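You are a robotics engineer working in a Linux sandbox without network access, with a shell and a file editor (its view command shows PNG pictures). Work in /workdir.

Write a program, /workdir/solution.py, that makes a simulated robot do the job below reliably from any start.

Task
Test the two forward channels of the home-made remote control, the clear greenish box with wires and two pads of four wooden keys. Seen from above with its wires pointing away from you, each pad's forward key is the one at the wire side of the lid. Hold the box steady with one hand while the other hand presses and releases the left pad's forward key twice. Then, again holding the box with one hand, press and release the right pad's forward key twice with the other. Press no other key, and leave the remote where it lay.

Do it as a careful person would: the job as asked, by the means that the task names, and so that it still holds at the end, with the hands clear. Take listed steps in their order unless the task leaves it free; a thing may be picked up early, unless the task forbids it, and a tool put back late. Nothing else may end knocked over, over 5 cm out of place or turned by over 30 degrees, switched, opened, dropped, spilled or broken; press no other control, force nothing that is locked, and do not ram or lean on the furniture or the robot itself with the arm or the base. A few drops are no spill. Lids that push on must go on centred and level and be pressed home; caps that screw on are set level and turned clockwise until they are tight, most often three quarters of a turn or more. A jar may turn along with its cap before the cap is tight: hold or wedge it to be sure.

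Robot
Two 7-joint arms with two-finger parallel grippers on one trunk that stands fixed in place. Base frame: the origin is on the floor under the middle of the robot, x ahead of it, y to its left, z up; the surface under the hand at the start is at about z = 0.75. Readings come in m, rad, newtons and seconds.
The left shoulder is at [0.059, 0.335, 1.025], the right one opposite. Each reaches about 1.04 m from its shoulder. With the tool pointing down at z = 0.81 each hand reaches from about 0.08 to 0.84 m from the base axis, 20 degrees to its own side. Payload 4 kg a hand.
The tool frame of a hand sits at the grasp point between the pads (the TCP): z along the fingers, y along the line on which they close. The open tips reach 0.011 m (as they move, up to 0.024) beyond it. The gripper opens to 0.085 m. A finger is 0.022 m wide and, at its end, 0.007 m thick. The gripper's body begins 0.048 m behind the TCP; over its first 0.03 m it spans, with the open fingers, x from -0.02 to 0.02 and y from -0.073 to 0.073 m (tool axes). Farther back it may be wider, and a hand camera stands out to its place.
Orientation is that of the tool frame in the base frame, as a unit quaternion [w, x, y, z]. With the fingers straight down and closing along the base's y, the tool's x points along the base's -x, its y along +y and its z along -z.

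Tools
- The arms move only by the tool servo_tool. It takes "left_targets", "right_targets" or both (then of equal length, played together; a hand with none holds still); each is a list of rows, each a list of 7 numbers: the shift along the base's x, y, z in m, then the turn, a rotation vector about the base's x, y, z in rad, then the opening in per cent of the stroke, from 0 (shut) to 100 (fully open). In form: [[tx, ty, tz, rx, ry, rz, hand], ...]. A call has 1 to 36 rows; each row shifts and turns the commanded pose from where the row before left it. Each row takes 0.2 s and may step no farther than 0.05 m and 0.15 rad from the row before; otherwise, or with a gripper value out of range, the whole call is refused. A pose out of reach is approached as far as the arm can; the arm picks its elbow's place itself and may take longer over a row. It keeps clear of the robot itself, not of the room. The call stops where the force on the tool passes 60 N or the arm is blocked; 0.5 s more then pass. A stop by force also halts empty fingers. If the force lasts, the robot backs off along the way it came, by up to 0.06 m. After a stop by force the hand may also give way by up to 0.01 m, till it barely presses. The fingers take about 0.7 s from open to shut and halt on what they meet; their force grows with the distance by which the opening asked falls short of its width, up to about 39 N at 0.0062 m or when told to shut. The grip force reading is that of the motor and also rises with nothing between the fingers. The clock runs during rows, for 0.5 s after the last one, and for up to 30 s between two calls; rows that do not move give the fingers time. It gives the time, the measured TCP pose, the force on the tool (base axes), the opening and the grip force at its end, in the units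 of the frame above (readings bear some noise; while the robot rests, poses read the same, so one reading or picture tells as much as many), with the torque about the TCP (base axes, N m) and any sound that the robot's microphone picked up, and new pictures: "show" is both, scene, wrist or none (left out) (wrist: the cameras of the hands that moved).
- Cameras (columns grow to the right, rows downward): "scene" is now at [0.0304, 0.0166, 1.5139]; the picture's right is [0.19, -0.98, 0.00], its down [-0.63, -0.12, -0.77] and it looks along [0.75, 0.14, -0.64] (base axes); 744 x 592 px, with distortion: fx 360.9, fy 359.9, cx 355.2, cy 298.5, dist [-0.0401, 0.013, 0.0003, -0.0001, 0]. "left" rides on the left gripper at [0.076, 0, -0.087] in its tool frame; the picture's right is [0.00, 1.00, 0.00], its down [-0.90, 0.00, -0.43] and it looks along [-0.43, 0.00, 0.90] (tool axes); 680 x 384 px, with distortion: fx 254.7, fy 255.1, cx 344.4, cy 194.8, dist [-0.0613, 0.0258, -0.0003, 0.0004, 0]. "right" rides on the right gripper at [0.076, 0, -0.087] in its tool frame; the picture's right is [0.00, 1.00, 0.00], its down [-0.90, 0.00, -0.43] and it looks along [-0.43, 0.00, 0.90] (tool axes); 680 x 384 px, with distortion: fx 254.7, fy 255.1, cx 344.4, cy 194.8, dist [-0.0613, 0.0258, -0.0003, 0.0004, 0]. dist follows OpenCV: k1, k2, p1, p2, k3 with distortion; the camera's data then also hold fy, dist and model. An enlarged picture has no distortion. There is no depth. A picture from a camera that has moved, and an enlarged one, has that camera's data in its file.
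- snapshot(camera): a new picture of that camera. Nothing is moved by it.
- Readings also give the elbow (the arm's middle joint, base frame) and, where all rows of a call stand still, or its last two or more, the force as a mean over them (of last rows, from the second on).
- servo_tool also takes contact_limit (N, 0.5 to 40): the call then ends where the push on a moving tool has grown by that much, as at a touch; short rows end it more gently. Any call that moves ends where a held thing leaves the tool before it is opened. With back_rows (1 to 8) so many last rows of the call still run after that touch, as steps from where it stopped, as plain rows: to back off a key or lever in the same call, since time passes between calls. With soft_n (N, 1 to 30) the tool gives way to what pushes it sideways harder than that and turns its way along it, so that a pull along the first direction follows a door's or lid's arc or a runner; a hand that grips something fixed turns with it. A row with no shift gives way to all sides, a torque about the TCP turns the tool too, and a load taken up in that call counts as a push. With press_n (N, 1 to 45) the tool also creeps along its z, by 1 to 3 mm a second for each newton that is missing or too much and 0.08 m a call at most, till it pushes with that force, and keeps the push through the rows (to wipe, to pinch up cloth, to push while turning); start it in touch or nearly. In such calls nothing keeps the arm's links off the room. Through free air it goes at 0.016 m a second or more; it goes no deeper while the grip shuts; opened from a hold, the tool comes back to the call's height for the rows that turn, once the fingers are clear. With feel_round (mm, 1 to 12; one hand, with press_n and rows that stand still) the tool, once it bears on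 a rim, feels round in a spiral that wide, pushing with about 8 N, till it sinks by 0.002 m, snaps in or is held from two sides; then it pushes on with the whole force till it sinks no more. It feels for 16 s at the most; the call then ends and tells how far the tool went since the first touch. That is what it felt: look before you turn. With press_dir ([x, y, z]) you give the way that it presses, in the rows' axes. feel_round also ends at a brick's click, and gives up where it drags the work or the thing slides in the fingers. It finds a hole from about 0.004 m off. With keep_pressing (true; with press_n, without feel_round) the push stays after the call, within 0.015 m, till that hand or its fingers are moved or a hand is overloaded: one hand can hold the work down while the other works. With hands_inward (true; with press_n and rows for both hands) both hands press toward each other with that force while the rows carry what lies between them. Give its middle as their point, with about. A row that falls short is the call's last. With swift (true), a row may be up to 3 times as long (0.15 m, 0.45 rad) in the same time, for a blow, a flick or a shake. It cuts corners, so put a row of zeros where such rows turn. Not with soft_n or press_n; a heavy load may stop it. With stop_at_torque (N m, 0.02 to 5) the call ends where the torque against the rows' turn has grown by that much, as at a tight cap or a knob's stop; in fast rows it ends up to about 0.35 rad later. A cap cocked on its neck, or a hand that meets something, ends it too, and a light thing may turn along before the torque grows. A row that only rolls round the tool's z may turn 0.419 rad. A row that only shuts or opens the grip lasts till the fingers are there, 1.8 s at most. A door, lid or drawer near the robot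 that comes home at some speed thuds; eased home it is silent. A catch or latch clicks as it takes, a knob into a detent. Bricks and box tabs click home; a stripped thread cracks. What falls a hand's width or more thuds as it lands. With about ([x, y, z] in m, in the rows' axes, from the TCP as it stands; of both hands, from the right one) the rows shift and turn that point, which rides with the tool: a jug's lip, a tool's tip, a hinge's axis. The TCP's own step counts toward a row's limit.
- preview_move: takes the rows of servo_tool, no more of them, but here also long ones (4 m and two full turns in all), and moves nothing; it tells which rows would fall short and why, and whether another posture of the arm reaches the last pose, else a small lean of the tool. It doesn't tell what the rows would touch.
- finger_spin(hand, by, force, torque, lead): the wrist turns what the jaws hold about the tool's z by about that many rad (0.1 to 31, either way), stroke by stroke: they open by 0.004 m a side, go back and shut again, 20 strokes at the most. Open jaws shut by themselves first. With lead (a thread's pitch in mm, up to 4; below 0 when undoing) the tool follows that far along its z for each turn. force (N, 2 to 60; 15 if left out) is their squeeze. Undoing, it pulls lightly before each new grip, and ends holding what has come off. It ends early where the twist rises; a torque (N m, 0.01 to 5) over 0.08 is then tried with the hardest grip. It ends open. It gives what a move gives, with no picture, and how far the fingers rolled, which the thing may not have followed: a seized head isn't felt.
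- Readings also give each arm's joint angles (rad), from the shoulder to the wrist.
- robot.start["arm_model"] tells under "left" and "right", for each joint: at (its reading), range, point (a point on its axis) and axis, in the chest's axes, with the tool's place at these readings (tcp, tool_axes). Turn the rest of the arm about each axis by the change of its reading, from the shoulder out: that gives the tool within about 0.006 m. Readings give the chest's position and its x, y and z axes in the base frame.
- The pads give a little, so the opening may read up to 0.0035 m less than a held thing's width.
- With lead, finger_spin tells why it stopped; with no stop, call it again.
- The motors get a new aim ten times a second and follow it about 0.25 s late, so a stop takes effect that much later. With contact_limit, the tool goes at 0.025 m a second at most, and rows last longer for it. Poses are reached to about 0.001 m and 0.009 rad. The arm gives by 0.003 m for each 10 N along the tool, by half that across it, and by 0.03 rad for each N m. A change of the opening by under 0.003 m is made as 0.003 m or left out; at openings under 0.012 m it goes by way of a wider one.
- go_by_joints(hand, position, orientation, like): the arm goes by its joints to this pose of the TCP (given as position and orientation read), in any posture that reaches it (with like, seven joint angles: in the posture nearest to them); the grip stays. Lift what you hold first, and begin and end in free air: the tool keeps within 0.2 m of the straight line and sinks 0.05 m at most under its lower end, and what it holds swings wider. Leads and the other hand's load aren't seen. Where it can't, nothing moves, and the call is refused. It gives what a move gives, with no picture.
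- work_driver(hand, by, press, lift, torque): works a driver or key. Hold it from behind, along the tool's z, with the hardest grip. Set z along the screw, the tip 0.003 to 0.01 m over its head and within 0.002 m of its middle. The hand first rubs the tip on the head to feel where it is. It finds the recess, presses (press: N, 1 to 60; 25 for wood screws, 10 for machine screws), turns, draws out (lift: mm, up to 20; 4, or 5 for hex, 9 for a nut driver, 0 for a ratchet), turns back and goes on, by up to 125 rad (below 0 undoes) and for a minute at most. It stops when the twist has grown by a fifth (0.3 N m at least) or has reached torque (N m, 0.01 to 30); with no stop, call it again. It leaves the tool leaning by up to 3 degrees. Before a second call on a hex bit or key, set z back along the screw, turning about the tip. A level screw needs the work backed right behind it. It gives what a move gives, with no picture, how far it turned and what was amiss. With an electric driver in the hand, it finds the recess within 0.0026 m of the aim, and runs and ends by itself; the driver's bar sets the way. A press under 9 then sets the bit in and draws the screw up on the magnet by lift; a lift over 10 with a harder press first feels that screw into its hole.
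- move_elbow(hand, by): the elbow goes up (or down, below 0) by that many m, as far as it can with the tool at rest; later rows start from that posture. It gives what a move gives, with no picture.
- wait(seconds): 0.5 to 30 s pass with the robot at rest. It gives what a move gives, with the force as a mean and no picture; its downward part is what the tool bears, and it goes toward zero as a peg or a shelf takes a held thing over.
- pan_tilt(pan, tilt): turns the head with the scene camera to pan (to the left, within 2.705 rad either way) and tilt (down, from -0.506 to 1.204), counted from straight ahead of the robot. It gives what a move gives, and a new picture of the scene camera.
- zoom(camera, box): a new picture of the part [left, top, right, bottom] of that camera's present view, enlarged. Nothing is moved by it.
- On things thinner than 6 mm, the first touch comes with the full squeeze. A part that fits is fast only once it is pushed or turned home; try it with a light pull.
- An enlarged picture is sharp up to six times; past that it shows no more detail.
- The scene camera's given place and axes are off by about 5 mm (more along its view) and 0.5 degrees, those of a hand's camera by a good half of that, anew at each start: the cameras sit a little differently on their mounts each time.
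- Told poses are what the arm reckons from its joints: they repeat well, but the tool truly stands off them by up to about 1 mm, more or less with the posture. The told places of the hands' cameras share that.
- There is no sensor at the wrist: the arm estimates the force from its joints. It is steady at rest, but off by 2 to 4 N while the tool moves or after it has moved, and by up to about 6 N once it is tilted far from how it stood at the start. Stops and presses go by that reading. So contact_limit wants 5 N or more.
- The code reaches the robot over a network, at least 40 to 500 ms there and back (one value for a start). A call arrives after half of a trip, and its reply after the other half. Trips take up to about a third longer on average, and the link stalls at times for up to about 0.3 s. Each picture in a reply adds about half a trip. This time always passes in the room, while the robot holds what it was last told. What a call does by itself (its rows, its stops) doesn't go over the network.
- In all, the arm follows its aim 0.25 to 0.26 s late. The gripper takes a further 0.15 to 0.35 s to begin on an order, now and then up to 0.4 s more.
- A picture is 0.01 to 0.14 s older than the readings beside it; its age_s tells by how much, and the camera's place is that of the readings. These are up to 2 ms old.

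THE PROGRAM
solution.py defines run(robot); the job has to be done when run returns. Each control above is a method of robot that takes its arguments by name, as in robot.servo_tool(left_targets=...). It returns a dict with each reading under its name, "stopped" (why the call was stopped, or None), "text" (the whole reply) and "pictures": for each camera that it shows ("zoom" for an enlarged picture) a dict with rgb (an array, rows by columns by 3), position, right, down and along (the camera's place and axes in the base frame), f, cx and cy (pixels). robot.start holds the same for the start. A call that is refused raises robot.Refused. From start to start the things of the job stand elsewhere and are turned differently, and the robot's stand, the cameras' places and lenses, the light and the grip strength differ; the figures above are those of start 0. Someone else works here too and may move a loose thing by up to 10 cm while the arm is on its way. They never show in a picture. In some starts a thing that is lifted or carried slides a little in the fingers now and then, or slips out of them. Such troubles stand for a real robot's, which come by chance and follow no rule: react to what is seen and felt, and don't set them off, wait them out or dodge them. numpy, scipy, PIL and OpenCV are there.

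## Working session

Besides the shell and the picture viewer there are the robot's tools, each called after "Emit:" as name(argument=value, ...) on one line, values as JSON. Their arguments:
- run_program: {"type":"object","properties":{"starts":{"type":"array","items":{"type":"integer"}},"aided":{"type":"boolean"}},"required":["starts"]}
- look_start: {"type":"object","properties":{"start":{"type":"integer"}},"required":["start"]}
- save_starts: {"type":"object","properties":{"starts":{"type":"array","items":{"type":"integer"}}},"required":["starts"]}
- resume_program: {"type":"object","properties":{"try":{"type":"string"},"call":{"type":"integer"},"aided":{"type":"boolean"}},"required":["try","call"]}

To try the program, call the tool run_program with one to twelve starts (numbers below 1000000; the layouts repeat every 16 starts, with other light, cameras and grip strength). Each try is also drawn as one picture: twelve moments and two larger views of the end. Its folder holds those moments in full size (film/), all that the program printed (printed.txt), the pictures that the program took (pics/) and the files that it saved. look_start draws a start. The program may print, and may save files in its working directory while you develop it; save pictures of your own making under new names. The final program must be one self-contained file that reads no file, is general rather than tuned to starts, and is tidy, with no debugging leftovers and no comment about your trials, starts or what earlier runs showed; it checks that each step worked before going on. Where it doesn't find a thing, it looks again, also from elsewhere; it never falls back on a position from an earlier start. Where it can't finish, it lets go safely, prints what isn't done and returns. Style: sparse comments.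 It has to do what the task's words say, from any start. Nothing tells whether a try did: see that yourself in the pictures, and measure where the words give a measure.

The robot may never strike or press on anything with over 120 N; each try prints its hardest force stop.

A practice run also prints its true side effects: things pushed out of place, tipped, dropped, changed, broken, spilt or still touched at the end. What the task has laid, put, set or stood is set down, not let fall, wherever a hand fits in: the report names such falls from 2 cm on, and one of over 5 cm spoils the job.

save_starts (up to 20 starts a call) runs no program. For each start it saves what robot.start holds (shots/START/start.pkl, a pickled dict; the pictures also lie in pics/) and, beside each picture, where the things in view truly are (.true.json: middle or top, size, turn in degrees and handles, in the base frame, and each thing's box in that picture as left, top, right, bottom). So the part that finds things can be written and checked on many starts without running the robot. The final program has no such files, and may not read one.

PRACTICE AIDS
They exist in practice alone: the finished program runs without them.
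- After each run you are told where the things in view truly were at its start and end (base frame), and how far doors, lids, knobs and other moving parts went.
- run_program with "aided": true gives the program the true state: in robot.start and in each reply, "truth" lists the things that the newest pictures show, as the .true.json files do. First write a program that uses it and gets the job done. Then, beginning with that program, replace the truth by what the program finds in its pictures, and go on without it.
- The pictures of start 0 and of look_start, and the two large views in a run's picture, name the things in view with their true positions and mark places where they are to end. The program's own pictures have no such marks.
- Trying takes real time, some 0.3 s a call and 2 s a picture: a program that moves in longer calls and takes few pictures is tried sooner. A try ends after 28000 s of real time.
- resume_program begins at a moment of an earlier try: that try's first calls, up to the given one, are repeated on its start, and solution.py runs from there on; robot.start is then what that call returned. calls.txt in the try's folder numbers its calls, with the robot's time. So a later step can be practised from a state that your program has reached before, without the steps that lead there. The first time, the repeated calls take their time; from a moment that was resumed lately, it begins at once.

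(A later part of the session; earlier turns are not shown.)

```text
truly, at the end (base frame, m): remote control middle [0.834, -0.105, 0.76], turned -112.0 degrees; left pad forward key middle [0.864, -0.083, 0.775], slid to -0.0 (shut 0.0, open 0.002); right pad forward key middle [0.84, -0.145, 0.775], slid to -0.0 (shut 0.0, open 0.002); craft stick offcut middle [0.825, 0.302, 0.751], turned 10.0 degrees; spare motor middle [0.835, -0.411, 0.758], turned -30.0 degrees; wire snippet middle [0.86, -0.38, 0.751], turned -70.0 degrees; near gear motor flag middle [0.822, -0.207, 0.755], turned to 4067.6 degrees (shut 0.0, open 360.0); lithium cell middle [0.876, -0.315, 0.761], turned -89.0 degrees; spare motor middle [0.84, -0.51, 0.758], turned -110.0 degrees; near gear motor middle [0.844, -0.207, 0.755], turned 89.0 degrees; right pad outer key middle [0.822, -0.151, 0.775], slid to -0.0 (shut 0.0, open 0.002); right pad reverse key middle [0.815, -0.134, 0.775], slid to -0.0 (shut 0.0, open 0.002); near small motor flag middle [0.843, -0.185, 0.758], turned to -0.0 degrees (shut 0.0, open 360.0); near small motor middle [0.848, -0.187, 0.758], turned 71.0 degrees; solder coil middle [0.89, -0.44, 0.754], turned -90.0 degrees; cell tray middle [0.9, -0.315, 0.757], turned -90.0 degrees
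truly, parts that move: left pad forward key slides from 0 (shut) to 2 (open) mm: -0 at the start, -0 to 1.5 on the way, -0 at the end; left pad reverse key slides from 0 (shut) to 2 (open) mm: -0 at the start, -0 to -0 on the way, -0 at the end; left pad outer key slides from 0 (shut) to 2 (open) mm: -0 at the start, -0 to -0 on the way, -0 at the end; remote control lid turns from 0 (shut) to 125 (open) degrees: -0 at the start, -0 to -0 on the way, -0 at the end; left pad inner key slides from 0 (shut) to 2 (open) mm: -0 at the start, -0 to -0 on the way, -0 at the end; right pad forward key slides from 0 (shut) to 2 (open) mm: -0 at the start, -0 to 1.5 on the way, -0 at the end; near gear motor flag turns from 0 (shut) to 360 (open) degrees: 0 at the start, 0 to 4067.6 on the way, 4067.6 at the end; right pad outer key slides from 0 (shut) to 2 (open) mm: -0 at the start, -0 to -0 on the way, -0 at the end
Both forward keys have been pressed and released twice.
The remote lies 1 mm from where it lay.
There were more clicks than presses: a key has bounced or been brushed.

start 124812: the program ran to its end; ended at 117 s after 67 calls; force stops 0; side effects: none; picture: runs/028_start124812/film.png
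truly, at the start (base frame, m): remote control middle [0.779, -0.067, 0.76], turned 32.0 degrees; green and black wire middle [0.746, 0.082, 0.753]; blue and red wire middle [0.748, 0.082, 0.753]; blue and red wire middle [0.749, 0.046, 0.753]; green and black wire middle [0.75, 0.044, 0.754]; far small motor middle [0.741, 0.018, 0.758], turned -150.0 degrees; far gear motor middle [0.753, 0.036, 0.755], turned -158.0 degrees; left pad outer key middle [0.736, -0.086, 0.775], slid to -0.0 (shut 0.0, open 0.002); craft stick offcut middle [0.775, 0.352, 0.751], turned 10.0 degrees; remote control lid middle [0.779, -0.069, 0.77], turned to -0.0 degrees (shut 0.0, open 125.0); near small motor middle [0.816, 0.006, 0.758], turned -146.0 degrees; craft stick middle [0.84, 0.235, 0.751], turned -87.0 degrees; near gear motor middle [0.831, 0.02, 0.755], turned -128.0 degrees; craft stick middle [0.847, 0.262, 0.751], turned -80.0 degrees; lithium cell middle [0.79, -0.086, 0.759], turned 32.0 degrees; craft stick middle [0.84, 0.316, 0.751], turned -82.0 degrees
truly, at the end (base frame, m): remote control middle [0.779, -0.066, 0.76], turned 32.0 degrees; left pad forward key middle [0.742, -0.067, 0.775], slid to -0.0 (shut 0.0, open 0.002); right pad forward key middle [0.798, -0.031, 0.775], slid to -0.0 (shut 0.0, open 0.002); craft stick offcut middle [0.775, 0.352, 0.751], turned 10.0 degrees; spare motor middle [0.785, -0.361, 0.758], turned -30.0 degrees; spare motor middle [0.79, -0.46, 0.758], turned -110.0 degrees; lithium cell middle [0.826, -0.265, 0.761], turned -89.0 degrees; solder coil middle [0.84, -0.39, 0.754], turned -90.0 degrees; craft stick middle [0.84, 0.316, 0.751], turned -82.0 degrees; cardboard plate middle [0.85, 0.44, 0.751], turned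 -86.0 degrees; craft stick middle [0.854, 0.289, 0.751], turned -87.0 degrees; cell tray middle [0.85, -0.265, 0.757], turned -90.0 degrees; craft stick middle [0.847, 0.262, 0.751], turned -80.0 degrees; craft stick middle [0.84, 0.235, 0.751], turned -87.0 degrees; left pad outer key middle [0.736, -0.085, 0.775], slid to -0.0 (shut 0.0, open 0.002); lithium cell middle [0.874, -0.265, 0.761], turned -89.0 degrees
truly, parts that move: left pad outer key slides from 0 (shut) to 2 (open) mm: -0 at the start, -0 to -0 on the way, -0 at the end; remote control lid turns from 0 (shut) to 125 (open) degrees: -0 at the start, -0 to -0 on the way, -0 at the end; left pad forward key slides from 0 (shut) to 2 (open) mm: -0 at the start, -0 to 1.5 on the way, -0 at the end; right pad forward key slides from 0 (shut) to 2 (open) mm: -0 at the start, -0 to 1.5 on the way, -0 at the end; spare motor shaft turns from 0 (shut) to 360 (open) degrees: -0 at the start, -0 to -0 on the way, -0 at the end; left pad reverse key slides from 0 (shut) to 2 (open) mm: -0 at the start, -0 to -0 on the way, -0 at the end; left pad inner key slides from 0 (shut) to 2 (open) mm: -0 at the start, -0 to -0 on the way, -0 at the end; right pad inner key slides from 0 (shut) to 2 (open) mm: -0 at the start, -0 to -0 on the way, -0 at the end
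Both forward keys have been pressed and released twice.
The remote lies 1 mm from where it lay.

start 135613: the program ran to its end; ended at 127 s after 67 calls; force stops 0; side effects: none; picture: runs/028_start135613/film.png
truly, at the start (base frame, m): remote control middle [0.712, -0.067, 0.76], turned -133.0 degrees; left pad forward key middle [0.748, -0.057, 0.775], slid to -0.0 (shut 0.0, open 0.002); right pad forward key middle [0.703, -0.107, 0.775], slid to -0.0 (shut 0.0, open 0.002); near gear motor flag middle [0.664, -0.156, 0.755], turned to 0.0 degrees (shut 0.0, open 360.0); spare motor middle [0.735, -0.36, 0.758], turned -30.0 degrees; near gear motor middle [0.684, -0.165, 0.755], turned 68.0 degrees; near small motor middle [0.695, -0.148, 0.758], turned 49.0 degrees; near small motor flag middle [0.691, -0.144, 0.758], turned to -0.0 degrees (shut 0.0, open 360.0); right pad outer key middle [0.684, -0.106, 0.775], slid to -0.0 (shut 0.0, open 0.002); lithium cell middle [0.776, -0.265, 0.761], turned -89.0 degrees; right pad reverse key middle [0.684, -0.087, 0.775], slid to -0.0 (shut 0.0, open 0.002); spare motor middle [0.74, -0.46, 0.758], turned -110.0 degrees; right pad inner key middle [0.702, -0.088, 0.775], slid to -0.0 (shut 0.0, open 0.002); cell tray middle [0.8, -0.265, 0.757], turned -90.0 degrees; solder coil middle [0.79, -0.39, 0.754], turned -90.0 degrees; far gear motor middle [0.765, -0.159, 0.755], turned 38.0 degrees
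truly, at the end (base frame, m): remote control middle [0.712, -0.066, 0.76], turned -133.0 degrees; left pad forward key middle [0.748, -0.056, 0.775], slid to -0.0 (shut 0.0, open 0.002); right pad forward key middle [0.704, -0.105, 0.775], slid to -0.0 (shut 0.0, open 0.002); craft stick offcut middle [0.725, 0.352, 0.751], turned 10.0 degrees; spare motor middle [0.735, -0.36, 0.758], turned -30.0 degrees; spare motor middle [0.74, -0.46, 0.758], turned -110.0 degrees; lithium cell middle [0.776, -0.265, 0.761], turned -89.0 degrees; solder coil middle [0.79, -0.39, 0.754], turned -90.0 degrees; craft stick middle [0.79, 0.316, 0.751], turned -82.0 degrees; near gear motor flag middle [0.664, -0.156, 0.755], turned to 3612.3 degrees (shut 0.0, open 360.0); near gear motor middle [0.684, -0.165, 0.755], turned 68.0 degrees; cardboard plate middle [0.8, 0.44, 0.751], turned -86.0 degrees; craft stick middle [0.804, 0.289, 0.751], turned -87.0 degrees; near small motor middle [0.695, -0.148, 0.758], turned 49.0 degrees; near small motor flag middle [0.691, -0.144, 0.758], turned to -0.0 degrees (shut 0.0, open 360.0); cell tray middle [0.8, -0.265, 0.757], turned -90.0 degrees
truly, parts that move: left pad forward key slides from 0 (shut) to 2 (open) mm: -0 at the start, -0 to 1.5 on the way, -0 at the end; right pad forward key slides from 0 (shut) to 2 (open) mm: -0 at the start, -0 to 1.5 on the way, -0 at the end; near gear motor flag turns from 0 (shut) to 360 (open) degrees: 0 at the start, 0 to 3612.3 on the way, 3612.3 at the end; near small motor flag turns from 0 (shut) to 360 (open) degrees: -0 at the start, -0 to -0 on the way, -0 at the end; right pad outer key slides from 0 (shut) to 2 (open) mm: -0 at the start, -0 to -0 on the way, -0 at the end; right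 pad reverse key slides from 0 (shut) to 2 (open) mm: -0 at the start, -0 to -0 on the way, -0 at the end; right pad inner key slides from 0 (shut) to 2 (open) mm: -0 at the start, -0 to -0 on the way, -0 at the end; remote control lid turns from 0 (shut) to 125 (open) degrees: -0 at the start, -0 to -0 on the way, -0 at the end
Both forward keys have been pressed and released twice.
The remote lies 2 mm from where it lay.

start 146414: the program ran to its end; ended at 131 s after 61 calls; force stops 0; side effects: none; picture: runs/028_start146414/film.png
truly, at the start (base frame, m): remote control middle [0.851, -0.03, 0.76], turned 66.0 degrees; right pad forward key middle [0.847, 0.01, 0.775], slid to -0.0 (shut 0.0, open 0.002); lithium cell middle [0.676, -0.415, 0.761], turned -89.0 degrees; cell tray middle [0.7, -0.415, 0.757], turned -90.0 degrees; lithium cell middle [0.724, -0.415, 0.761], turned -89.0 degrees; spare motor middle [0.635, -0.51, 0.758], turned -30.0 degrees; craft stick offcut middle [0.625, 0.202, 0.751], turned 10.0 degrees; craft stick middle [0.69, 0.166, 0.751], turned -82.0 degrees; solder coil middle [0.69, -0.54, 0.754], turned -90.0 degrees; craft stick middle [0.704, 0.139, 0.751], turned -87.0 degrees; cardboard plate middle [0.7, 0.29, 0.751], turned -86.0 degrees; craft stick middle [0.697, 0.112, 0.751], turned -80.0 degrees; craft stick middle [0.69, 0.085, 0.751], turned -87.0 degrees; craft stick offcut middle [0.625, 0.4, 0.751], turned -18.0 degrees; brass tip cleaner middle [0.775, -0.515, 0.761], turned -90.0 degrees; cell tester middle [0.835, -0.422, 0.762], turned -98.0 degrees
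truly, at the end (base frame, m): remote control middle [0.851, -0.03, 0.76], turned 66.0 degrees; left pad forward key middle [0.821, -0.052, 0.775], slid to -0.0 (shut 0.0, open 0.002); right pad forward key middle [0.847, 0.01, 0.775], slid to -0.0 (shut 0.0, open 0.002); craft stick offcut middle [0.625, 0.4, 0.751], turned -18.0 degrees; lithium cell middle [0.676, -0.415, 0.761], turned -89.0 degrees; cell tray middle [0.7, -0.415, 0.757], turned -90.0 degrees; cardboard plate middle [0.7, 0.29, 0.751], turned -86.0 degrees; lithium cell middle [0.724, -0.415, 0.761], turned -89.0 degrees; spare motor middle [0.635, -0.51, 0.758], turned -30.0 degrees; cardboard plate middle [0.7, 0.47, 0.751], turned -97.0 degrees; craft stick offcut middle [0.625, 0.202, 0.751], turned 10.0 degrees; solder coil middle [0.69, -0.54, 0.754], turned -90.0 degrees; craft stick middle [0.69, 0.166, 0.751], turned -82.0 degrees; brass tip cleaner middle [0.775, -0.515, 0.761], turned -90.0 degrees; craft stick offcut middle [0.778, 0.222, 0.751], turned -155.0 degrees; craft stick offcut middle [0.765, 0.195, 0.751], turned -50.0 degrees
truly, parts that move: right pad forward key slides from 0 (shut) to 2 (open) mm: -0 at the start, -0 to 1.5 on the way, -0 at the end; left pad forward key slides from 0 (shut) to 2 (open) mm: -0 at the start, -0 to 1.5 on the way, -0 at the end; spare motor shaft turns from 0 (shut) to 360 (open) degrees: -0 at the start, -0 to -0 on the way, -0 at the end; left pad outer key slides from 0 (shut) to 2 (open) mm: -0 at the start, -0 to -0 on the way, -0 at the end; left pad reverse key slides from 0 (shut) to 2 (open) mm: -0 at the start, -0 to -0 on the way, -0 at the end; left pad inner key slides from 0 (shut) to 2 (open) mm: -0 at the start, -0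 to -0 on the way, -0 at the end; remote control lid turns from 0 (shut) to 125 (open) degrees: -0 at the start, -0 to -0 on the way, -0 at the end; right pad inner key slides from 0 (shut) to 2 (open) mm: -0 at the start, -0 to -0 on the way, -0 at the end
Both forward keys have been pressed and released twice.
The remote lies 0 mm from where it lay.

start 157215: the program ran to its end; ended at 147 s after 67 calls; force stops 0; side effects: none; picture: runs/028_start157215/film.png
truly, at the start (base frame, m): remote control middle [0.768, 0.171, 0.76], turned 136.0 degrees; left pad forward key middle [0.778, 0.135, 0.775], slid to -0.0 (shut 0.0, open 0.002); near gear motor middle [0.67, 0.2, 0.755], turned -23.0 degrees; green and black wire middle [0.632, 0.102, 0.753]; near small motor middle [0.688, 0.189, 0.758], turned -41.0 degrees; blue and red wire middle [0.632, 0.104, 0.753]; craft stick offcut middle [0.775, 0.402, 0.751], turned 10.0 degrees; blue and red wire middle [0.666, 0.114, 0.753]; green and black wire middle [0.668, 0.115, 0.754]; far gear motor flag middle [0.693, 0.134, 0.755], turned to -0.0 degrees (shut 0.0, open 360.0); far gear motor middle [0.675, 0.12, 0.755], turned -54.0 degrees; far small motor middle [0.695, 0.113, 0.758], turned -45.0 degrees; remote control lid middle [0.77, 0.172, 0.77], turned to -0.0 degrees (shut 0.0, open 125.0); lithium cell middle [0.783, 0.187, 0.759], turned 136.0 degrees; craft stick middle [0.84, 0.366, 0.751], turned -82.0 degrees; left pad reverse key middle [0.797, 0.154, 0.775], slid to -0.0 (shut 0.0, open 0.002)
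truly, at the end (base frame, m): remote control middle [0.768, 0.17, 0.76], turned 136.0 degrees; left pad forward key middle [0.778, 0.134, 0.775], slid to -0.0 (shut 0.0, open 0.002); right pad forward key middle [0.729, 0.18, 0.775], slid to -0.0 (shut 0.0, open 0.002); near gear motor flag middle [0.679, 0.221, 0.755], turned to 3363.6 degrees (shut 0.0, open 360.0); near gear motor middle [0.67, 0.2, 0.755], turned -23.0 degrees; wire snippet middle [0.765, -0.369, 0.751], turned -20.0 degrees; near small motor flag middle [0.691, 0.193, 0.758], turned to -0.0 degrees (shut 0.0, open 360.0); near small motor middle [0.688, 0.189, 0.758], turned -41.0 degrees; right pad outer key middle [0.73, 0.198, 0.775], slid to -0.0 (shut 0.0, open 0.002); craft stick offcut middle [0.775, 0.402, 0.751], turned 10.0 degrees; spare motor middle [0.785, -0.311, 0.758], turned -30.0 degrees; right pad reverse key middle [0.748, 0.199, 0.775], slid to -0.0 (shut 0.0, open 0.002); spare motor middle [0.79, -0.41, 0.758], turned -110.0 degrees; right pad inner key middle [0.747, 0.181, 0.775], slid to -0.0 (shut 0.0, open 0.002); remote control lid middle [0.77, 0.171, 0.77], turned to -0.0 degrees (shut 0.0, open 125.0); far gear motor middle [0.675, 0.12, 0.755], turned -54.0 degrees
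truly, parts that move: left pad forward key slides from 0 (shut) to 2 (open) mm: -0 at the start, -0 to 1.5 on the way, -0 at the end; far gear motor flag turns from 0 (shut) to 360 (open) degrees: -0 at the start, -0 to 3834.1 on the way, 3834.1 at the end; remote control lid turns from 0 (shut) to 125 (open) degrees: -0 at the start, -0 to -0 on the way, -0 at the end; left pad reverse key slides from 0 (shut) to 2 (open) mm: -0 at the start, -0 to -0 on the way, -0 at the end; right pad forward key slides from 0 (shut) to 2 (open) mm: -0 at the start, -0 to 1.5 on the way, -0 at the end; near gear motor flag turns from 0 (shut) to 360 (open) degrees: 0 at the start, 0 to 3363.6 on the way, 3363.6 at the end; near small motor flag turns from 0 (shut) to 360 (open) degrees: -0 at the start, -0 to -0 on the way, -0 at the end; right pad outer key slides from 0 (shut) to 2 (open) mm: -0 at the start, -0 to -0 on the way, -0 at the end
Both forward keys have been pressed and released twice.
The remote lies 1 mm from where it lay.

start 168000: the program ran to its end; ended at 159 s after 67 calls; force stops 0; side effects: none; picture: runs/028_start168000/film.png
truly, at the start (base frame, m): remote control middle [0.747, -0.102, 0.76], turned 99.0 degrees; left pad forward key middle [0.733, -0.137, 0.775], slid to -0.0 (shut 0.0, open 0.002); right pad forward key middle [0.721, -0.071, 0.775], slid to -0.0 (shut 0.0, open 0.002); spare motor middle [0.735, -0.36, 0.758], turned -30.0 degrees; spare motor middle [0.74, -0.46, 0.758], turned -110.0 degrees; lithium cell middle [0.776, -0.265, 0.761], turned -89.0 degrees; near gear motor middle [0.687, -0.02, 0.755], turned -60.0 degrees; blue and red wire middle [0.598, -0.074, 0.753]; green and black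 wire middle [0.597, -0.075, 0.753]; solder coil middle [0.79, -0.39, 0.754], turned -90.0 degrees; far small motor middle [0.654, -0.105, 0.758], turned -82.0 degrees; near small motor middle [0.694, -0.04, 0.758], turned -78.0 degrees; left pad outer key middle [0.748, -0.149, 0.775], slid to -0.0 (shut 0.0, open 0.002); blue and red wire middle [0.631, -0.087, 0.753]; green and black wire middle [0.633, -0.087, 0.754]; far gear motor middle [0.642, -0.087, 0.755], turned -91.0 degrees
truly, at the end (base frame, m): remote control middle [0.748, -0.103, 0.76], turned 99.0 degrees; left pad forward key middle [0.734, -0.137, 0.775], slid to -0.0 (shut 0.0, open 0.002); right pad forward key middle [0.723, -0.071, 0.775], slid to -0.0 (shut 0.0, open 0.002); spare motor middle [0.735, -0.36, 0.758], turned -30.0 degrees; craft stick offcut middle [0.725, 0.352, 0.751], turned 10.0 degrees; spare motor middle [0.74, -0.46, 0.758], turned -110.0 degrees; lithium cell middle [0.776, -0.265, 0.761], turned -89.0 degrees; solder coil middle [0.79, -0.39, 0.754], turned -90.0 degrees; craft stick middle [0.79, 0.316, 0.751], turned -82.0 degrees; wire snippet middle [0.726, -0.525, 0.751], turned -120.0 degrees; cardboard plate middle [0.8, 0.44, 0.751], turned -86.0 degrees; craft stick middle [0.804, 0.289, 0.751], turned -87.0 degrees; cell tray middle [0.8, -0.265, 0.757], turned -90.0 degrees; craft stick middle [0.797, 0.262, 0.751], turned -80.0 degrees; craft stick offcut middle [0.725, 0.55, 0.751], turned -18.0 degrees; craft stick middle [0.79, 0.235, 0.751], turned -87.0 degrees
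truly, parts that move: left pad forward key slides from 0 (shut) to 2 (open) mm: -0 at the start, -0 to 1.5 on the way, -0 at the end; right pad forward key slides from 0 (shut) to 2 (open) mm: -0 at the start, -0 to 1.5 on the way, -0 at the end; left pad outer key slides from 0 (shut) to 2 (open) mm: -0 at the start, -0 to -0 on the way, -0 at the end; right pad outer key slides from 0 (shut) to 2 (open) mm: -0 at the start, -0 to -0 on the way, -0 at the end; right pad reverse key slides from 0 (shut) to 2 (open) mm: -0 at the start, -0 to -0 on the way, -0 at the end; right pad inner key slides from 0 (shut) to 2 (open) mm: -0 at the start, -0 to -0 on the way, -0 at the end; remote control lid turns from 0 (shut) to 125 (open) degrees: -0 at the start, -0 to -0 on the way, -0 at the end; left pad inner key slides from 0 (shut) to 2 (open) mm: -0 at the start, -0 to -0 on the way, -0 at the end
Both forward keys have been pressed and released twice.
The remote lies 2 mm from where it lay.

start 178401: the program ran to its end; ended at 119 s after 61 calls; force stops 0; side effects: none; picture: runs/028_start178401/film.png
truly, at the start (base frame, m): remote control middle [0.738, -0.174, 0.76], turned 165.0 degrees; left pad forward key middle [0.763, -0.201, 0.775], slid to -0.0 (shut 0.0, open 0.002); right pad forward key middle [0.699, -0.185, 0.775], slid to -0.0 (shut 0.0, open 0.002); blue and red wire middle [0.651, -0.298, 0.753]; green and black wire middle [0.651, -0.3, 0.753]; blue and red wire middle [0.676, -0.273, 0.753]; green and black wire middle [0.677, -0.271, 0.754]; far gear motor middle [0.681, -0.263, 0.755], turned -25.0 degrees; near gear motor middle [0.638, -0.195, 0.755], turned 6.0 degrees; far gear motor flag middle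 [0.69, -0.243, 0.755], turned to -0.0 degrees (shut 0.0, open 360.0); far small motor middle [0.702, -0.26, 0.758], turned -16.0 degrees; far small motor flag middle [0.703, -0.255, 0.758], turned to -0.0 degrees (shut 0.0, open 360.0); near small motor middle [0.659, -0.197, 0.758], turned -12.0 degrees; near small motor flag middle [0.66, -0.192, 0.758], turned to -0.0 degrees (shut 0.0, open 360.0); near gear motor flag middle [0.636, -0.173, 0.755], turned to 0.0 degrees (shut 0.0, open 360.0); spare motor middle [0.735, -0.41, 0.758], turned -30.0 degrees
truly, at the end (base frame, m): remote control middle [0.738, -0.173, 0.76], turned 165.0 degrees; left pad forward key middle [0.763, -0.2, 0.775], slid to -0.0 (shut 0.0, open 0.002); right pad forward key middle [0.699, -0.183, 0.775], slid to -0.0 (shut 0.0, open 0.002); green and black wire middle [0.652, -0.299, 0.753]; blue and red wire middle [0.651, -0.298, 0.753]; blue and red wire middle [0.676, -0.272, 0.753]; green and black wire middle [0.677, -0.27, 0.754]; far gear motor middle [0.681, -0.263, 0.755], turned -25.0 degrees; far small motor middle [0.702, -0.26, 0.758], turned -16.0 degrees; far small motor flag middle [0.703, -0.255, 0.758], turned to -0.0 degrees (shut 0.0, open 360.0); spare motor middle [0.735, -0.41, 0.758], turned -30.0 degrees; far gear motor flag middle [0.691, -0.243, 0.755], turned to 3740.1 degrees (shut 0.0, open 360.0); craft stick offcut middle [0.725, 0.302, 0.751], turned 10.0 degrees; spare motor shaft middle [0.744, -0.394, 0.758], turned to -0.0 degrees (shut 0.0, open 360.0); near gear motor middle [0.638, -0.195, 0.755], turned 6.0 degrees; wire snippet middle [0.715, -0.469, 0.751], turned -20.0 degrees
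truly, parts that move: left pad forward key slides from 0 (shut) to 2 (open) mm: -0 at the start, -0 to 1.5 on the way, -0 at the end; right pad forward key slides from 0 (shut) to 2 (open) mm: -0 at the start, -0 to 1.5 on the way, -0 at the end; far gear motor flag turns from 0 (shut) to 360 (open) degrees: -0 at the start, -0 to 3740.1 on the way, 3740.1 at the end; far small motor flag turns from 0 (shut) to 360 (open) degrees: -0 at the start, -0 to -0 on the way, -0 at the end; near small motor flag turns from 0 (shut) to 360 (open) degrees: -0 at the start, -0 to -0 on the way, -0 at the end; near gear motor flag turns from 0 (shut) to 360 (open) degrees: 0 at the start, 0 to 2801.4 on the way, 2801.4 at the end; right pad outer key slides from 0 (shut) to 2 (open) mm: -0 at the start, -0 to -0 on the way, -0 at the end; right pad reverse key slides from 0 (shut) to 2 (open) mm: -0 at the start, -0 to -0 on the way, -0 at the end
Both forward keys have been pressed and released twice.
The remote lies 2 mm from where it lay.

start 188802: the program ran to its end; ended at 135 s after 67 calls; force stops 0; side effects: none; picture: runs/028_start188802/film.png
truly, at the start (base frame, m): remote control middle [0.805, -0.005, 0.76], turned 3.0 degrees; left pad forward key middle [0.772, 0.012, 0.775], slid to -0.0 (shut 0.0, open 0.002); spare motor middle [0.835, -0.311, 0.758], turned -30.0 degrees; left pad reverse key middle [0.773, -0.015, 0.775], slid to -0.0 (shut 0.0, open 0.002); left pad outer key middle [0.758, -0.001, 0.775], slid to -0.0 (shut 0.0, open 0.002); lithium cell middle [0.876, -0.215, 0.761], turned -89.0 degrees; left pad inner key middle [0.786, -0.001, 0.775], slid to -0.0 (shut 0.0, open 0.002); lithium cell middle [0.806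, -0.027, 0.759], turned 3.0 degrees; spare motor middle [0.84, -0.41, 0.758], turned -110.0 degrees; remote control lid middle [0.804, -0.007, 0.77], turned to -0.0 degrees (shut 0.0, open 125.0); cell tray middle [0.9, -0.215, 0.757], turned -90.0 degrees; solder coil middle [0.89, -0.34, 0.754], turned -90.0 degrees; lithium cell middle [0.924, -0.215, 0.761], turned -89.0 degrees; far small motor flag middle [0.811, 0.083, 0.758], turned to -0.0 degrees (shut 0.0, open 360.0); far small motor middle [0.811, 0.088, 0.758], turned -178.0 degrees; brass tip cleaner middle [0.975, -0.315, 0.761], turned -90.0 degrees
truly, at the end (base frame, m): remote control middle [0.805, -0.004, 0.76], turned 3.0 degrees; left pad forward key middle [0.772, 0.013, 0.775], slid to -0.0 (shut 0.0, open 0.002); right pad forward key middle [0.839, 0.018, 0.775], slid to -0.0 (shut 0.0, open 0.002); craft stick offcut middle [0.825, 0.402, 0.751], turned 10.0 degrees; spare motor middle [0.835, -0.311, 0.758], turned -30.0 degrees; spare motor middle [0.84, -0.41, 0.758], turned -110.0 degrees; wire snippet middle [0.826, -0.475, 0.751], turned -120.0 degrees; solder coil middle [0.89, -0.34, 0.754], turned -90.0 degrees; craft stick middle [0.89, 0.366, 0.751], turned -82.0 degrees; craft stick middle [0.89, 0.285, 0.751], turned -87.0 degrees; craft stick middle [0.897, 0.312, 0.751], turned -80.0 degrees; lithium cell middle [0.876, -0.215, 0.761], turned -89.0 degrees; craft stick middle [0.904, 0.339, 0.751], turned -87.0 degrees; pliers middle [0.854, -0.582, 0.756], turned -78.0 degrees; green and black wire middle [0.847, 0.142, 0.753]; blue and red wire middle [0.848, 0.141, 0.753]
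truly, parts that move: left pad forward key slides from 0 (shut) to 2 (open) mm: -0 at the start, -0 to 1.5 on the way, -0 at the end; left pad reverse key slides from 0 (shut) to 2 (open) mm: -0 at the start, -0 to -0 on the way, -0 at the end; left pad outer key slides from 0 (shut) to 2 (open) mm: -0 at the start, -0 to -0 on the way, -0 at the end; left pad inner key slides from 0 (shut) to 2 (open) mm: -0 at the start, -0 to -0 on the way, -0 at the end; remote control lid turns from 0 (shut) to 125 (open) degrees: -0 at the start, -0 to -0 on the way, -0 at the end; far small motor flag turns from 0 (shut) to 360 (open) degrees: -0 at the start, -0 to -0 on the way, -0 at the end; right pad forward key slides from 0 (shut) to 2 (open) mm: -0 at the start, -0 to 1.5 on the way, -0 at the end; spare motor shaft turns from 0 (shut) to 360 (open) degrees: -0 at the start, -0 to -0 on the way, -0 at the end
Both forward keys have been pressed and released twice.
The remote lies 1 mm from where it lay.

start 199205: the program ran to its end; ended at 130 s after 67 calls; force stops 0; side effects: none; picture: runs/028_start199205/film.png
truly, at the start (base frame, m): remote control middle [0.789, 0.164, 0.76], turned 136.0 degrees; left pad forward key middle [0.799, 0.128, 0.775], slid to -0.0 (shut 0.0, open 0.002); right pad forward key middle [0.75, 0.173, 0.775], slid to -0.0 (shut 0.0, open 0.002); near gear motor middle [0.691, 0.193, 0.755], turned -23.0 degrees; green and black wire middle [0.653, 0.095, 0.753]; blue and red wire middle [0.653, 0.096, 0.753]; near small motor middle [0.709, 0.182, 0.758], turned -41.0 degrees; right pad outer key middle [0.751, 0.192, 0.775], slid to -0.0 (shut 0.0, open 0.002); blue and red wire middle [0.687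, 0.107, 0.753]; green and black wire middle [0.689, 0.108, 0.754]; far gear motor middle [0.696, 0.113, 0.755], turned -53.0 degrees; right pad reverse key middle [0.769, 0.193, 0.775], slid to -0.0 (shut 0.0, open 0.002); right pad inner key middle [0.768, 0.174, 0.775], slid to -0.0 (shut 0.0, open 0.002); far small motor middle [0.717, 0.106, 0.758], turned -45.0 degrees; craft stick offcut middle [0.775, 0.402, 0.751], turned 10.0 degrees; remote control lid middle [0.791, 0.165, 0.77], turned to -0.0 degrees (shut 0.0, open 125.0)
truly, at the end (base frame, m): remote control middle [0.79, 0.164, 0.76], turned 137.0 degrees; left pad forward key middle [0.8, 0.128, 0.775], slid to -0.0 (shut 0.0, open 0.002); right pad forward key middle [0.751, 0.173, 0.775], slid to -0.0 (shut 0.0, open 0.002); near gear motor flag middle [0.7, 0.213, 0.755], turned to 2610.5 degrees (shut 0.0, open 360.0); near gear motor middle [0.691, 0.193, 0.755], turned -23.0 degrees; craft stick offcut middle [0.775, 0.402, 0.751], turned 10.0 degrees; spare motor middle [0.785, -0.311, 0.758], turned -30.0 degrees; spare motor middle [0.79, -0.41, 0.758], turned -110.0 degrees; near small motor flag middle [0.712, 0.186, 0.758], turned to -0.0 degrees (shut 0.0, open 360.0); near small motor middle [0.709, 0.182, 0.758], turned -41.0 degrees; right pad outer key middle [0.752, 0.191, 0.775], slid to -0.0 (shut 0.0, open 0.002); wire snippet middle [0.776, -0.475, 0.751], turned -120.0 degrees; right pad reverse key middle [0.771, 0.192, 0.775], slid to -0.0 (shut 0.0, open 0.002); right pad inner key middle [0.77, 0.174, 0.775], slid to -0.0 (shut 0.0, open 0.002); solder coil middle [0.84, -0.34, 0.754], turned -90.0 degrees; craft stick middle [0.84, 0.366, 0.751], turned -82.0 degrees
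truly, parts that move: left pad forward key slides from 0 (shut) to 2 (open) mm: -0 at the start, -0 to 1.5 on the way, -0 at the end; right pad forward key slides from 0 (shut) to 2 (open) mm: -0 at the start, -0 to 1.5 on the way, -0 at the end; right pad outer key slides from 0 (shut) to 2 (open) mm: -0 at the start, -0 to -0 on the way, -0 at the end; right pad reverse key slides from 0 (shut) to 2 (open) mm: -0 at the start, -0 to -0 on the way, -0 at the end; right pad inner key slides from 0 (shut) to 2 (open) mm: -0 at the start, -0 to -0 on the way, -0 at the end; remote control lid turns from 0 (shut) to 125 (open) degrees: -0 at the start, -0 to -0 on the way, -0 at the end; near gear motor flag turns from 0 (shut) to 360 (open) degrees: 0 at the start, 0 to 2610.5 on the way, 2610.5 at the end; near small motor flag turns from 0 (shut) to 360 (open) degrees: -0 at the start, -0 to -0 on the way, -0 at the end
Both forward keys have been pressed and released twice.
The remote lies 1 mm from where it lay.
```

```bash
cd /workdir; md5sum solution.py; ls runs | tail -15; cat dev/build.sh; cat dev/p3_move.py
```

```text
cacbcc90e7574786d140fb9d1b886c73  solution.py
027_start5613
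027_start6414
027_start7215
028_start103210
028_start114011
028_start124812
028_start135613
028_start146414
028_start157215
028_start168000
028_start178401
028_start188802
028_start199205
028_start81608
028_start92409
#!/bin/bash
cd /workdir; cat dev/p0_head.py dev/p1_see.py dev/p2_plan.py dev/p3_move.py > solution.py
if [ "$1" == "dbg" ]; then cat dev/dbg.py $2 >> solution.py; fi
python3 -c "import solution"


# ---------------------------------------------------------------- moving

READY = {hand: Pose(np.array([0.58, 0.36 * side, 0.98]), lean(180, 65)) for hand, side in SIDE.items()}
ELBOW_UP = [0.0, 0.4, 0.0, 1.9, 0.0, 0.5, 0.0]
HEAD_VIEWS = [(0.0, 0.75), (0.45, 0.8), (-0.45, 0.8), (0.0, 1.05), (0.0, 0.55)]


def difference(a, b):
    return b.p - a.p, Rotation.from_matrix(b.R @ a.R.T).as_rotvec()


class Arms:
    """The robot's moves and looks. Each hand remembers the way it came in, to leave by it."""

    def __init__(self, robot):
        self.robot = robot
        self.now = dict(robot.start)
        self.opening = dict.fromkeys(SIDE, 100.0)
        self.way_back = {hand: [] for hand in SIDE}
        self.camera_place = {}
        self.clicks = 0

    def call(self, tool, **arguments):
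        reply = getattr(self.robot, tool)(**arguments)
        self.now.update(reply)
        self.clicks += str(reply.get("heard")).count("click")
        return reply

    def pose(self, hand):
        w, x, y, z = self.now[f"{hand}_orientation"]
        return Pose(np.array(self.now[f"{hand}_position"]), Rotation.from_quat([x, y, z, w]).as_matrix())

    def is_at(self, hand, goal):
        shift, turn = difference(self.pose(hand), goal)
        return np.linalg.norm(shift) < 3 * MM and np.linalg.norm(turn) < 0.03

    def pause(self):
        self.call("wait", seconds=0.5)

    def rows(self, hand, shift, turn, count):
        # Rows count in tenths of a millimetre; rounding the running sum keeps the total right.
        reached = np.round(np.linspace(0, np.r_[shift, turn], count + 1), 4)
        return [[*step, self.opening[hand]] for step in np.diff(reached, axis=0).round(4).tolist()]

    def servo(self, hand, rows, **options):
        for first in range(0, len(rows), 36):
            reply = self.call("servo_tool", **{f"{hand}_targets": rows[first:first + 36]}, **options)
            if reply["stopped"]:
                break
        return reply

    def move(self, hand, goal, step=0.035, **options):
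        """Goes straight to the goal and tells whether the hand got there."""
        shift, turn = difference(self.pose(hand), goal)
        count = int(max(np.linalg.norm(shift) / step, np.linalg.norm(turn) / 0.11)) + 1
        self.servo(hand, self.rows(hand, shift, turn, count), **options)
        if not self.is_at(hand, goal):
            self.pause()
        return self.is_at(hand, goal)

    def advance(self, hand, goal, **options):
        self.way_back[hand].append(self.pose(hand))
        return self.move(hand, goal, **options)

    def sink(self, hand, by):
        """Straight down, or up, too gently for a key to bounce."""
        count = int(abs(by) / (0.6 * MM if by > 0 else 1.2 * MM)) + 1
        self.servo(hand, self.rows(hand, -by * UP, np.zeros(3), count))

    def set_fingers(self, hand, opening):
        if opening != self.opening[hand]:
            self.opening[hand] = opening
            self.servo(hand, self.rows(hand, np.zeros(3), np.zeros(3), 3))

    def withdraw(self, hand, stop_short=0):
        if self.opening[hand] > 0:
            self.set_fingers(hand, 100.0)
        way = self.way_back[hand]
        while len(way) > stop_short:
            self.move(hand, way.pop(), step=0.015 if way else 0.035)
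        self.set_fingers(hand, 100.0)

    def can_reach(self, hand, poses):
        rows = [self.rows(hand, *difference(a, b), 1)[0] for a, b in zip([self.pose(hand), *poses], poses)]
        return "every row is in reach" in self.robot.preview_move(**{f"{hand}_targets": rows})["text"]

    def get_ready(self, hand):
        goal = READY[hand]
        x, y, z, w = map(float, Rotation.from_matrix(goal.R).as_quat())
        try:
            self.call("go_by_joints", hand=hand, position=goal.p.tolist(), orientation=[w, x, y, z], like=ELBOW_UP)
        except self.robot.Refused:
            return False
        return np.linalg.norm(self.pose(hand).p - goal.p) < 0.02

    def corrected(self, camera, pic):
        if camera not in self.camera_place:
            return pic
        return {**pic, "position": self.pose(camera).out(self.camera_place[camera])}

    def snapshot(self, camera):
        self.pause()
        return self.corrected(camera, self.call("snapshot", camera=camera)["pictures"][camera])

    def enlarge(self, camera, pic, points):
        uv = np.clip(project(pic, points), 0, pic["rgb"].shape[1::-1])
        box = [int(edge) for edge in (*uv.min(axis=0), *uv.max(axis=0))]
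        return self.corrected(camera, self.call("zoom", camera=camera, box=box)["pictures"]["zoom"])

    def check_camera(self, hand):
        """Finds how the hand's camera sits, turning the hand to the light if its fingers are hard to make out."""
        around = np.vstack([PAD_STRIPS.reshape(-1, 3) + [x, y, 0] for x in (-0.012, 0.012) for y in (-0.012, 0.012)])
        for axes in (None, lean(180, 40), lean(180, 50, 35), lean(180, 50, -35)):
            if axes is not None:
                self.advance(hand, Pose(READY[hand].p, axes))
            pic = self.enlarge(hand, self.snapshot(hand), self.pose(hand).out(around))
            tool = self.pose(hand)
            shift = camera_error(pic, tool)
            self.withdraw(hand)
            if shift is not None:
                self.camera_place[hand] = tool.into(pic["position"]) - shift
                return
        raise Setback(f"the {hand} camera does not show its own fingers")

    def survey(self):
        """Roughly where the remote lies."""
        for pan, tilt in HEAD_VIEWS:
            pic = self.call("pan_tilt", pan=pan, tilt=tilt)["pictures"]["scene"]
            centre = pic["position"] + pic["along"] * (TABLE_Z - pic["position"][2]) / pic["along"][2]
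            pic = self.enlarge("scene", pic, centre + [[x, y, 0] for x in (-0.25, 0.2) for y in (-0.3, 0.3)])
            box = find_remote(pic, centre, 0.33, 0.01)
            if box is not None:
                return level_pose(*box.p[:2], TABLE_Z, yaw_of(box))
        for hand in SIDE:
            box = find_remote(self.snapshot(hand), np.r_[self.pose(hand).p[:2], TABLE_Z], 0.35, 0.01)
            if box is not None:
                return box
        raise Setback("the remote is nowhere to be seen")

    def look(self, hand, expected):
        """Exactly where the remote lies, as that hand's camera sees it."""
        pic = self.snapshot(hand)
        box = find_remote(pic, expected.p, 0.12, 0.01, needed=0.45)
        if box is not None:
            frame = [[x, y, KEY_TOP] for x in (-0.06, 0.06) for y in (-0.022, 0.034)]
            pic = self.enlarge(hand, pic, box.out(frame))
            box, agreement = refine_remote(pic, woodness(pic), box, 0.01)
            if agreement > 0.55:
                return box
        raise Setback(f"the {hand} camera does not show the remote where it was")


# ---------------------------------------------------------------- the job

PRESSES = ["left forward"] * 2 + ["right forward"] * 2
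CLICKS_PER_PRESS = 2


class Job:
    def __init__(self, robot):
        self.arms = Arms(robot)
        self.to_press = list(PRESSES)
        self.hold = None
        self.first_place = None
        self.failures = Counter()

    def work(self):
        arms = self.arms
        unready = [hand for hand in SIDE if not arms.get_ready(hand)]
        if not all(arms.get_ready(hand) or arms.move(hand, READY[hand]) for hand in unready):
            raise Setback("the hands cannot get to their places beside the work")
        for hand in SIDE:
            if hand not in arms.camera_place:
                arms.check_camera(hand)
        box = arms.survey()
        while self.to_press:
            key = self.to_press[0]
            plan = self.hold and self.choose(box, key, [self.hold])
            if not plan:
                self.let_go()
                plan, box = self.take_hold(box, key)
            self.test_key(box, key, plan[1])
        print("Both forward keys have been pressed and released twice.")
        arms.withdraw(self.hold.hand, stop_short=1)
        moved = apart(arms.look(self.hold.hand, box), self.first_place)
        print(f"{'Not done: the' if moved > 0.02 else 'The'} remote lies {moved / MM:.0f} mm from where it lay.")

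    def let_go(self):
        holder = self.hold and self.hold.hand
        self.hold = None
        for hand in sorted(SIDE, key=lambda hand: hand == holder):
            self.arms.withdraw(hand)

    def fail(self, stance, why):
        self.failures[stance.hand, stance.pose.p.tobytes()] += 1
        raise Setback(why)

    def worth_trying(self, options):
        return [stance for stance in options if self.failures[stance.hand, stance.pose.p.tobytes()] < 2]

    def in_reach(self, box, stance):
        way = [viewing_pose(stance), hovering_pose(stance), stance.pose.shifted(-0.006 * UP * (not stance.gap))]
        return self.arms.can_reach(stance.hand, [box.carry(pose) for pose in way])

    def choose(self, box, key, holds):
        """A hold and a press that go together, or None."""
        holds = self.worth_trying(holds)
        reachable = {id(hold): True for hold in holds if hold is self.hold}
        for hold, press in pairings(holds, self.worth_trying(presses(box, key))):
            if not way_is_clear(hold, press, box.relative(READY[press.hand])):
                continue
            if id(hold) not in reachable:
                reachable[id(hold)] = self.in_reach(box, hold)
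            if reachable[id(hold)] and self.in_reach(box, press):
                return hold, press
        return None

    def take_hold(self, box, key):
        arms = self.arms
        for _ in range(5):
            plan = self.choose(box, key, end_grips(box)) or self.choose(box, key, lid_holds(box))
            if not plan:
                raise Setback(f"no way to hold the remote and reach the {key} key")
            hold, press = plan
            hand = hold.hand
            arms.withdraw(press.hand)
            go = arms.move if arms.way_back[hand] else arms.advance
            if not go(hand, box.carry(viewing_pose(hold))):
                self.fail(hold, f"the {hand} hand did not get over the remote")
            planned, box = box, arms.look(hand, box)
            if apart(planned, box) > 5 * MM:
                continue
            arms.set_fingers(hand, 100.0 if hold.gap else 0.0)
            if not arms.advance(hand, box.carry(hovering_pose(hold)), step=0.015):
                self.fail(hold, f"the {hand} hand did not get down to the remote")
            if hold.gap:
                planned, box = box, arms.look(hand, box)
            if apart(planned, box) <= 5 * MM:
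                self.settle(box, hold)
                return plan, box
            arms.withdraw(hand, stop_short=1)
        raise Setback("the remote does not stay in one place")

    def settle(self, box, hold):
        """Lowers the hovering hand and makes its hold firm."""
        arms, hand = self.arms, hold.hand
        self.hold = hold
        self.first_place = self.first_place or box
        goal = box.carry(hold.pose)
        arms.move(hand, box.carry(hovering_pose(hold)))
        arms.advance(hand, goal, step=0.005, contact_limit=7)
        if arms.pose(hand).p[2] > goal.p[2] + 4 * MM:
            self.fail(hold, f"the {hand} hand met something on its way down")
        if hold.gap:
            arms.set_fingers(hand, 100 * (GRIP_WIDTH - 6 * MM) / STROKE)
        else:
            arms.sink(hand, 6 * MM)
        if not self.is_held(box):
            self.fail(hold, f"the {hand} hand has no firm hold of the remote")

    def is_held(self, box):
        hand, now = self.hold.hand, self.arms.now
        if self.hold.gap:
            return abs(now[f"{hand}_opening"] - GRIP_WIDTH) < 4 * MM and now[f"{hand}_finger_force"] > 6
        return abs(self.arms.pose(hand).p[2] - box.carry(self.hold.pose).p[2]) < 4 * MM

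    def test_key(self, held, key, press):
        arms, hand = self.arms, press.hand
        if not arms.advance(hand, held.carry(viewing_pose(press))):
            self.fail(press, f"the {hand} hand did not get over the {key} key")
        box = arms.look(hand, held)
        if apart(box, held) > 11 * MM:
            raise Setback("the remote is not where it was gripped")
        arms.set_fingers(hand, 0.0)
        if not arms.advance(hand, box.carry(hovering_pose(press)), step=0.005, contact_limit=10):
            self.fail(press, f"the {hand} hand did not get down to the {key} key")
        arms.advance(hand, box.carry(press.pose).shifted(CLEAR * UP), step=0.004)
        while self.to_press[:1] == [key]:
            if not self.is_held(held):
                raise Setback("the hold on the remote has slipped")
            if not self.stroke(hand):
                self.fail(press, f"the {key} key did not click")
            self.to_press.pop(0)
            if arms.pose(hand).p[2] < box.carry(press.pose).p[2] + CLEAR / 2:
                raise Setback(f"the finger did not come off the {key} key")
        arms.withdraw(hand)

    def stroke(self, hand):
        """Down until the key has clicked and bears on its stop, then up again; gives whether it clicked."""
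        arms = self.arms
        top, clicks = arms.pose(hand).p[2], arms.clicks
        asked, step = 0.0, CLEAR + 5.5 * MM
        while asked < CLEAR + 9 * MM:
            arms.sink(hand, step)
            asked, step = asked + step, 2 * MM
            # The springy arm falls behind its rows once the finger bears on something.
            held_back = asked - (top - arms.pose(hand).p[2])
            if held_back > (1 * MM if arms.clicks > clicks else 6 * MM):
                break
        arms.sink(hand, -asked)
        return arms.clicks > clicks


def run(robot):
    job = Job(robot)
    for _ in range(6):
        try:
            job.work()
        except (Setback, robot.Refused, ValueError) as why:
            print(f"Setback: {why}")
        job.let_go()
        if not job.to_press:
            break
    if job.to_press:
        print("Not done: still to be pressed:", ", ".join(job.to_press))
    if job.arms.clicks > CLICKS_PER_PRESS * (len(PRESSES) - len(job.to_press)):
        print("There were more clicks than presses: a key has bounced or been brushed.")
```

```bash
cd /workdir; ls runs/028_start114011* ; cat runs/028_start114011*/printed.txt; cat runs/028_start114011*/calls.txt | cut -c1-250
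```

```text
calls.txt
film
film.png
pics
printed.txt
solution.py
Both forward keys have been pressed and released twice.
The remote lies 1 mm from where it lay.
There were more clicks than presses: a key has bounced or been brushed.
1 7.8 s go_by_joints
2 16.3 s go_by_joints
3 17.7 s wait
4 18.1 s snapshot
5 18.6 s zoom
6 20.6 s servo_tool
7 22.1 s wait
8 22.4 s snapshot
9 23.0 s zoom
10 25.1 s servo_tool
11 26.6 s wait
12 26.9 s snapshot
13 27.5 s zoom
14 29.4 s pan_tilt
15 30.0 s zoom
16 33.9 s preview_move
17 34.4 s preview_move
18 37.7 s servo_tool
19 39.1 s wait
20 39.5 s snapshot
21 40.7 s zoom
22 41.6 s preview_move
23 42.1 s preview_move
24 43.2 s servo_tool
25 44.6 s wait
26 45.0 s snapshot
27 46.2 s zoom
28 47.9 s servo_tool
29 49.3 s wait
30 49.7 s snapshot
31 50.9 s zoom
32 52.2 s servo_tool
33 54.5 s servo_tool
34 56.4 s servo_tool
35 60.1 s servo_tool
36 61.6 s wait
37 62.0 s snapshot
38 63.2 s zoom
39 65.9 s servo_tool
40 71.0 s servo_tool
41 72.3 s servo_tool
42 76.8 s servo_tool
43 79.5 s servo_tool
44 84.0 s servo_tool
45 86.9 s servo_tool
46 88.0 s servo_tool
47 90.5 s servo_tool
48 94.1 s servo_tool
49 96.6 s servo_tool
50 97.3 s preview_move
51 102.0 s servo_tool
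52 103.3 s wait
53 103.7 s snapshot
54 105.0 s zoom
55 108.4 s servo_tool
56 113.4 s servo_tool
57 114.8 s servo_tool
58 119.3 s servo_tool
59 122.0 s servo_tool
60 126.5 s servo_tool
61 129.2 s servo_tool
62 130.3 s servo_tool
63 132.8 s servo_tool
64 136.7 s servo_tool
65 139.0 s servo_tool
66 140.9 s servo_tool
67 142.6 s servo_tool
68 144.0 s servo_tool
69 145.4 s wait
70 145.8 s snapshot
71 147.1 s zoom
72 151.4 s servo_tool
```

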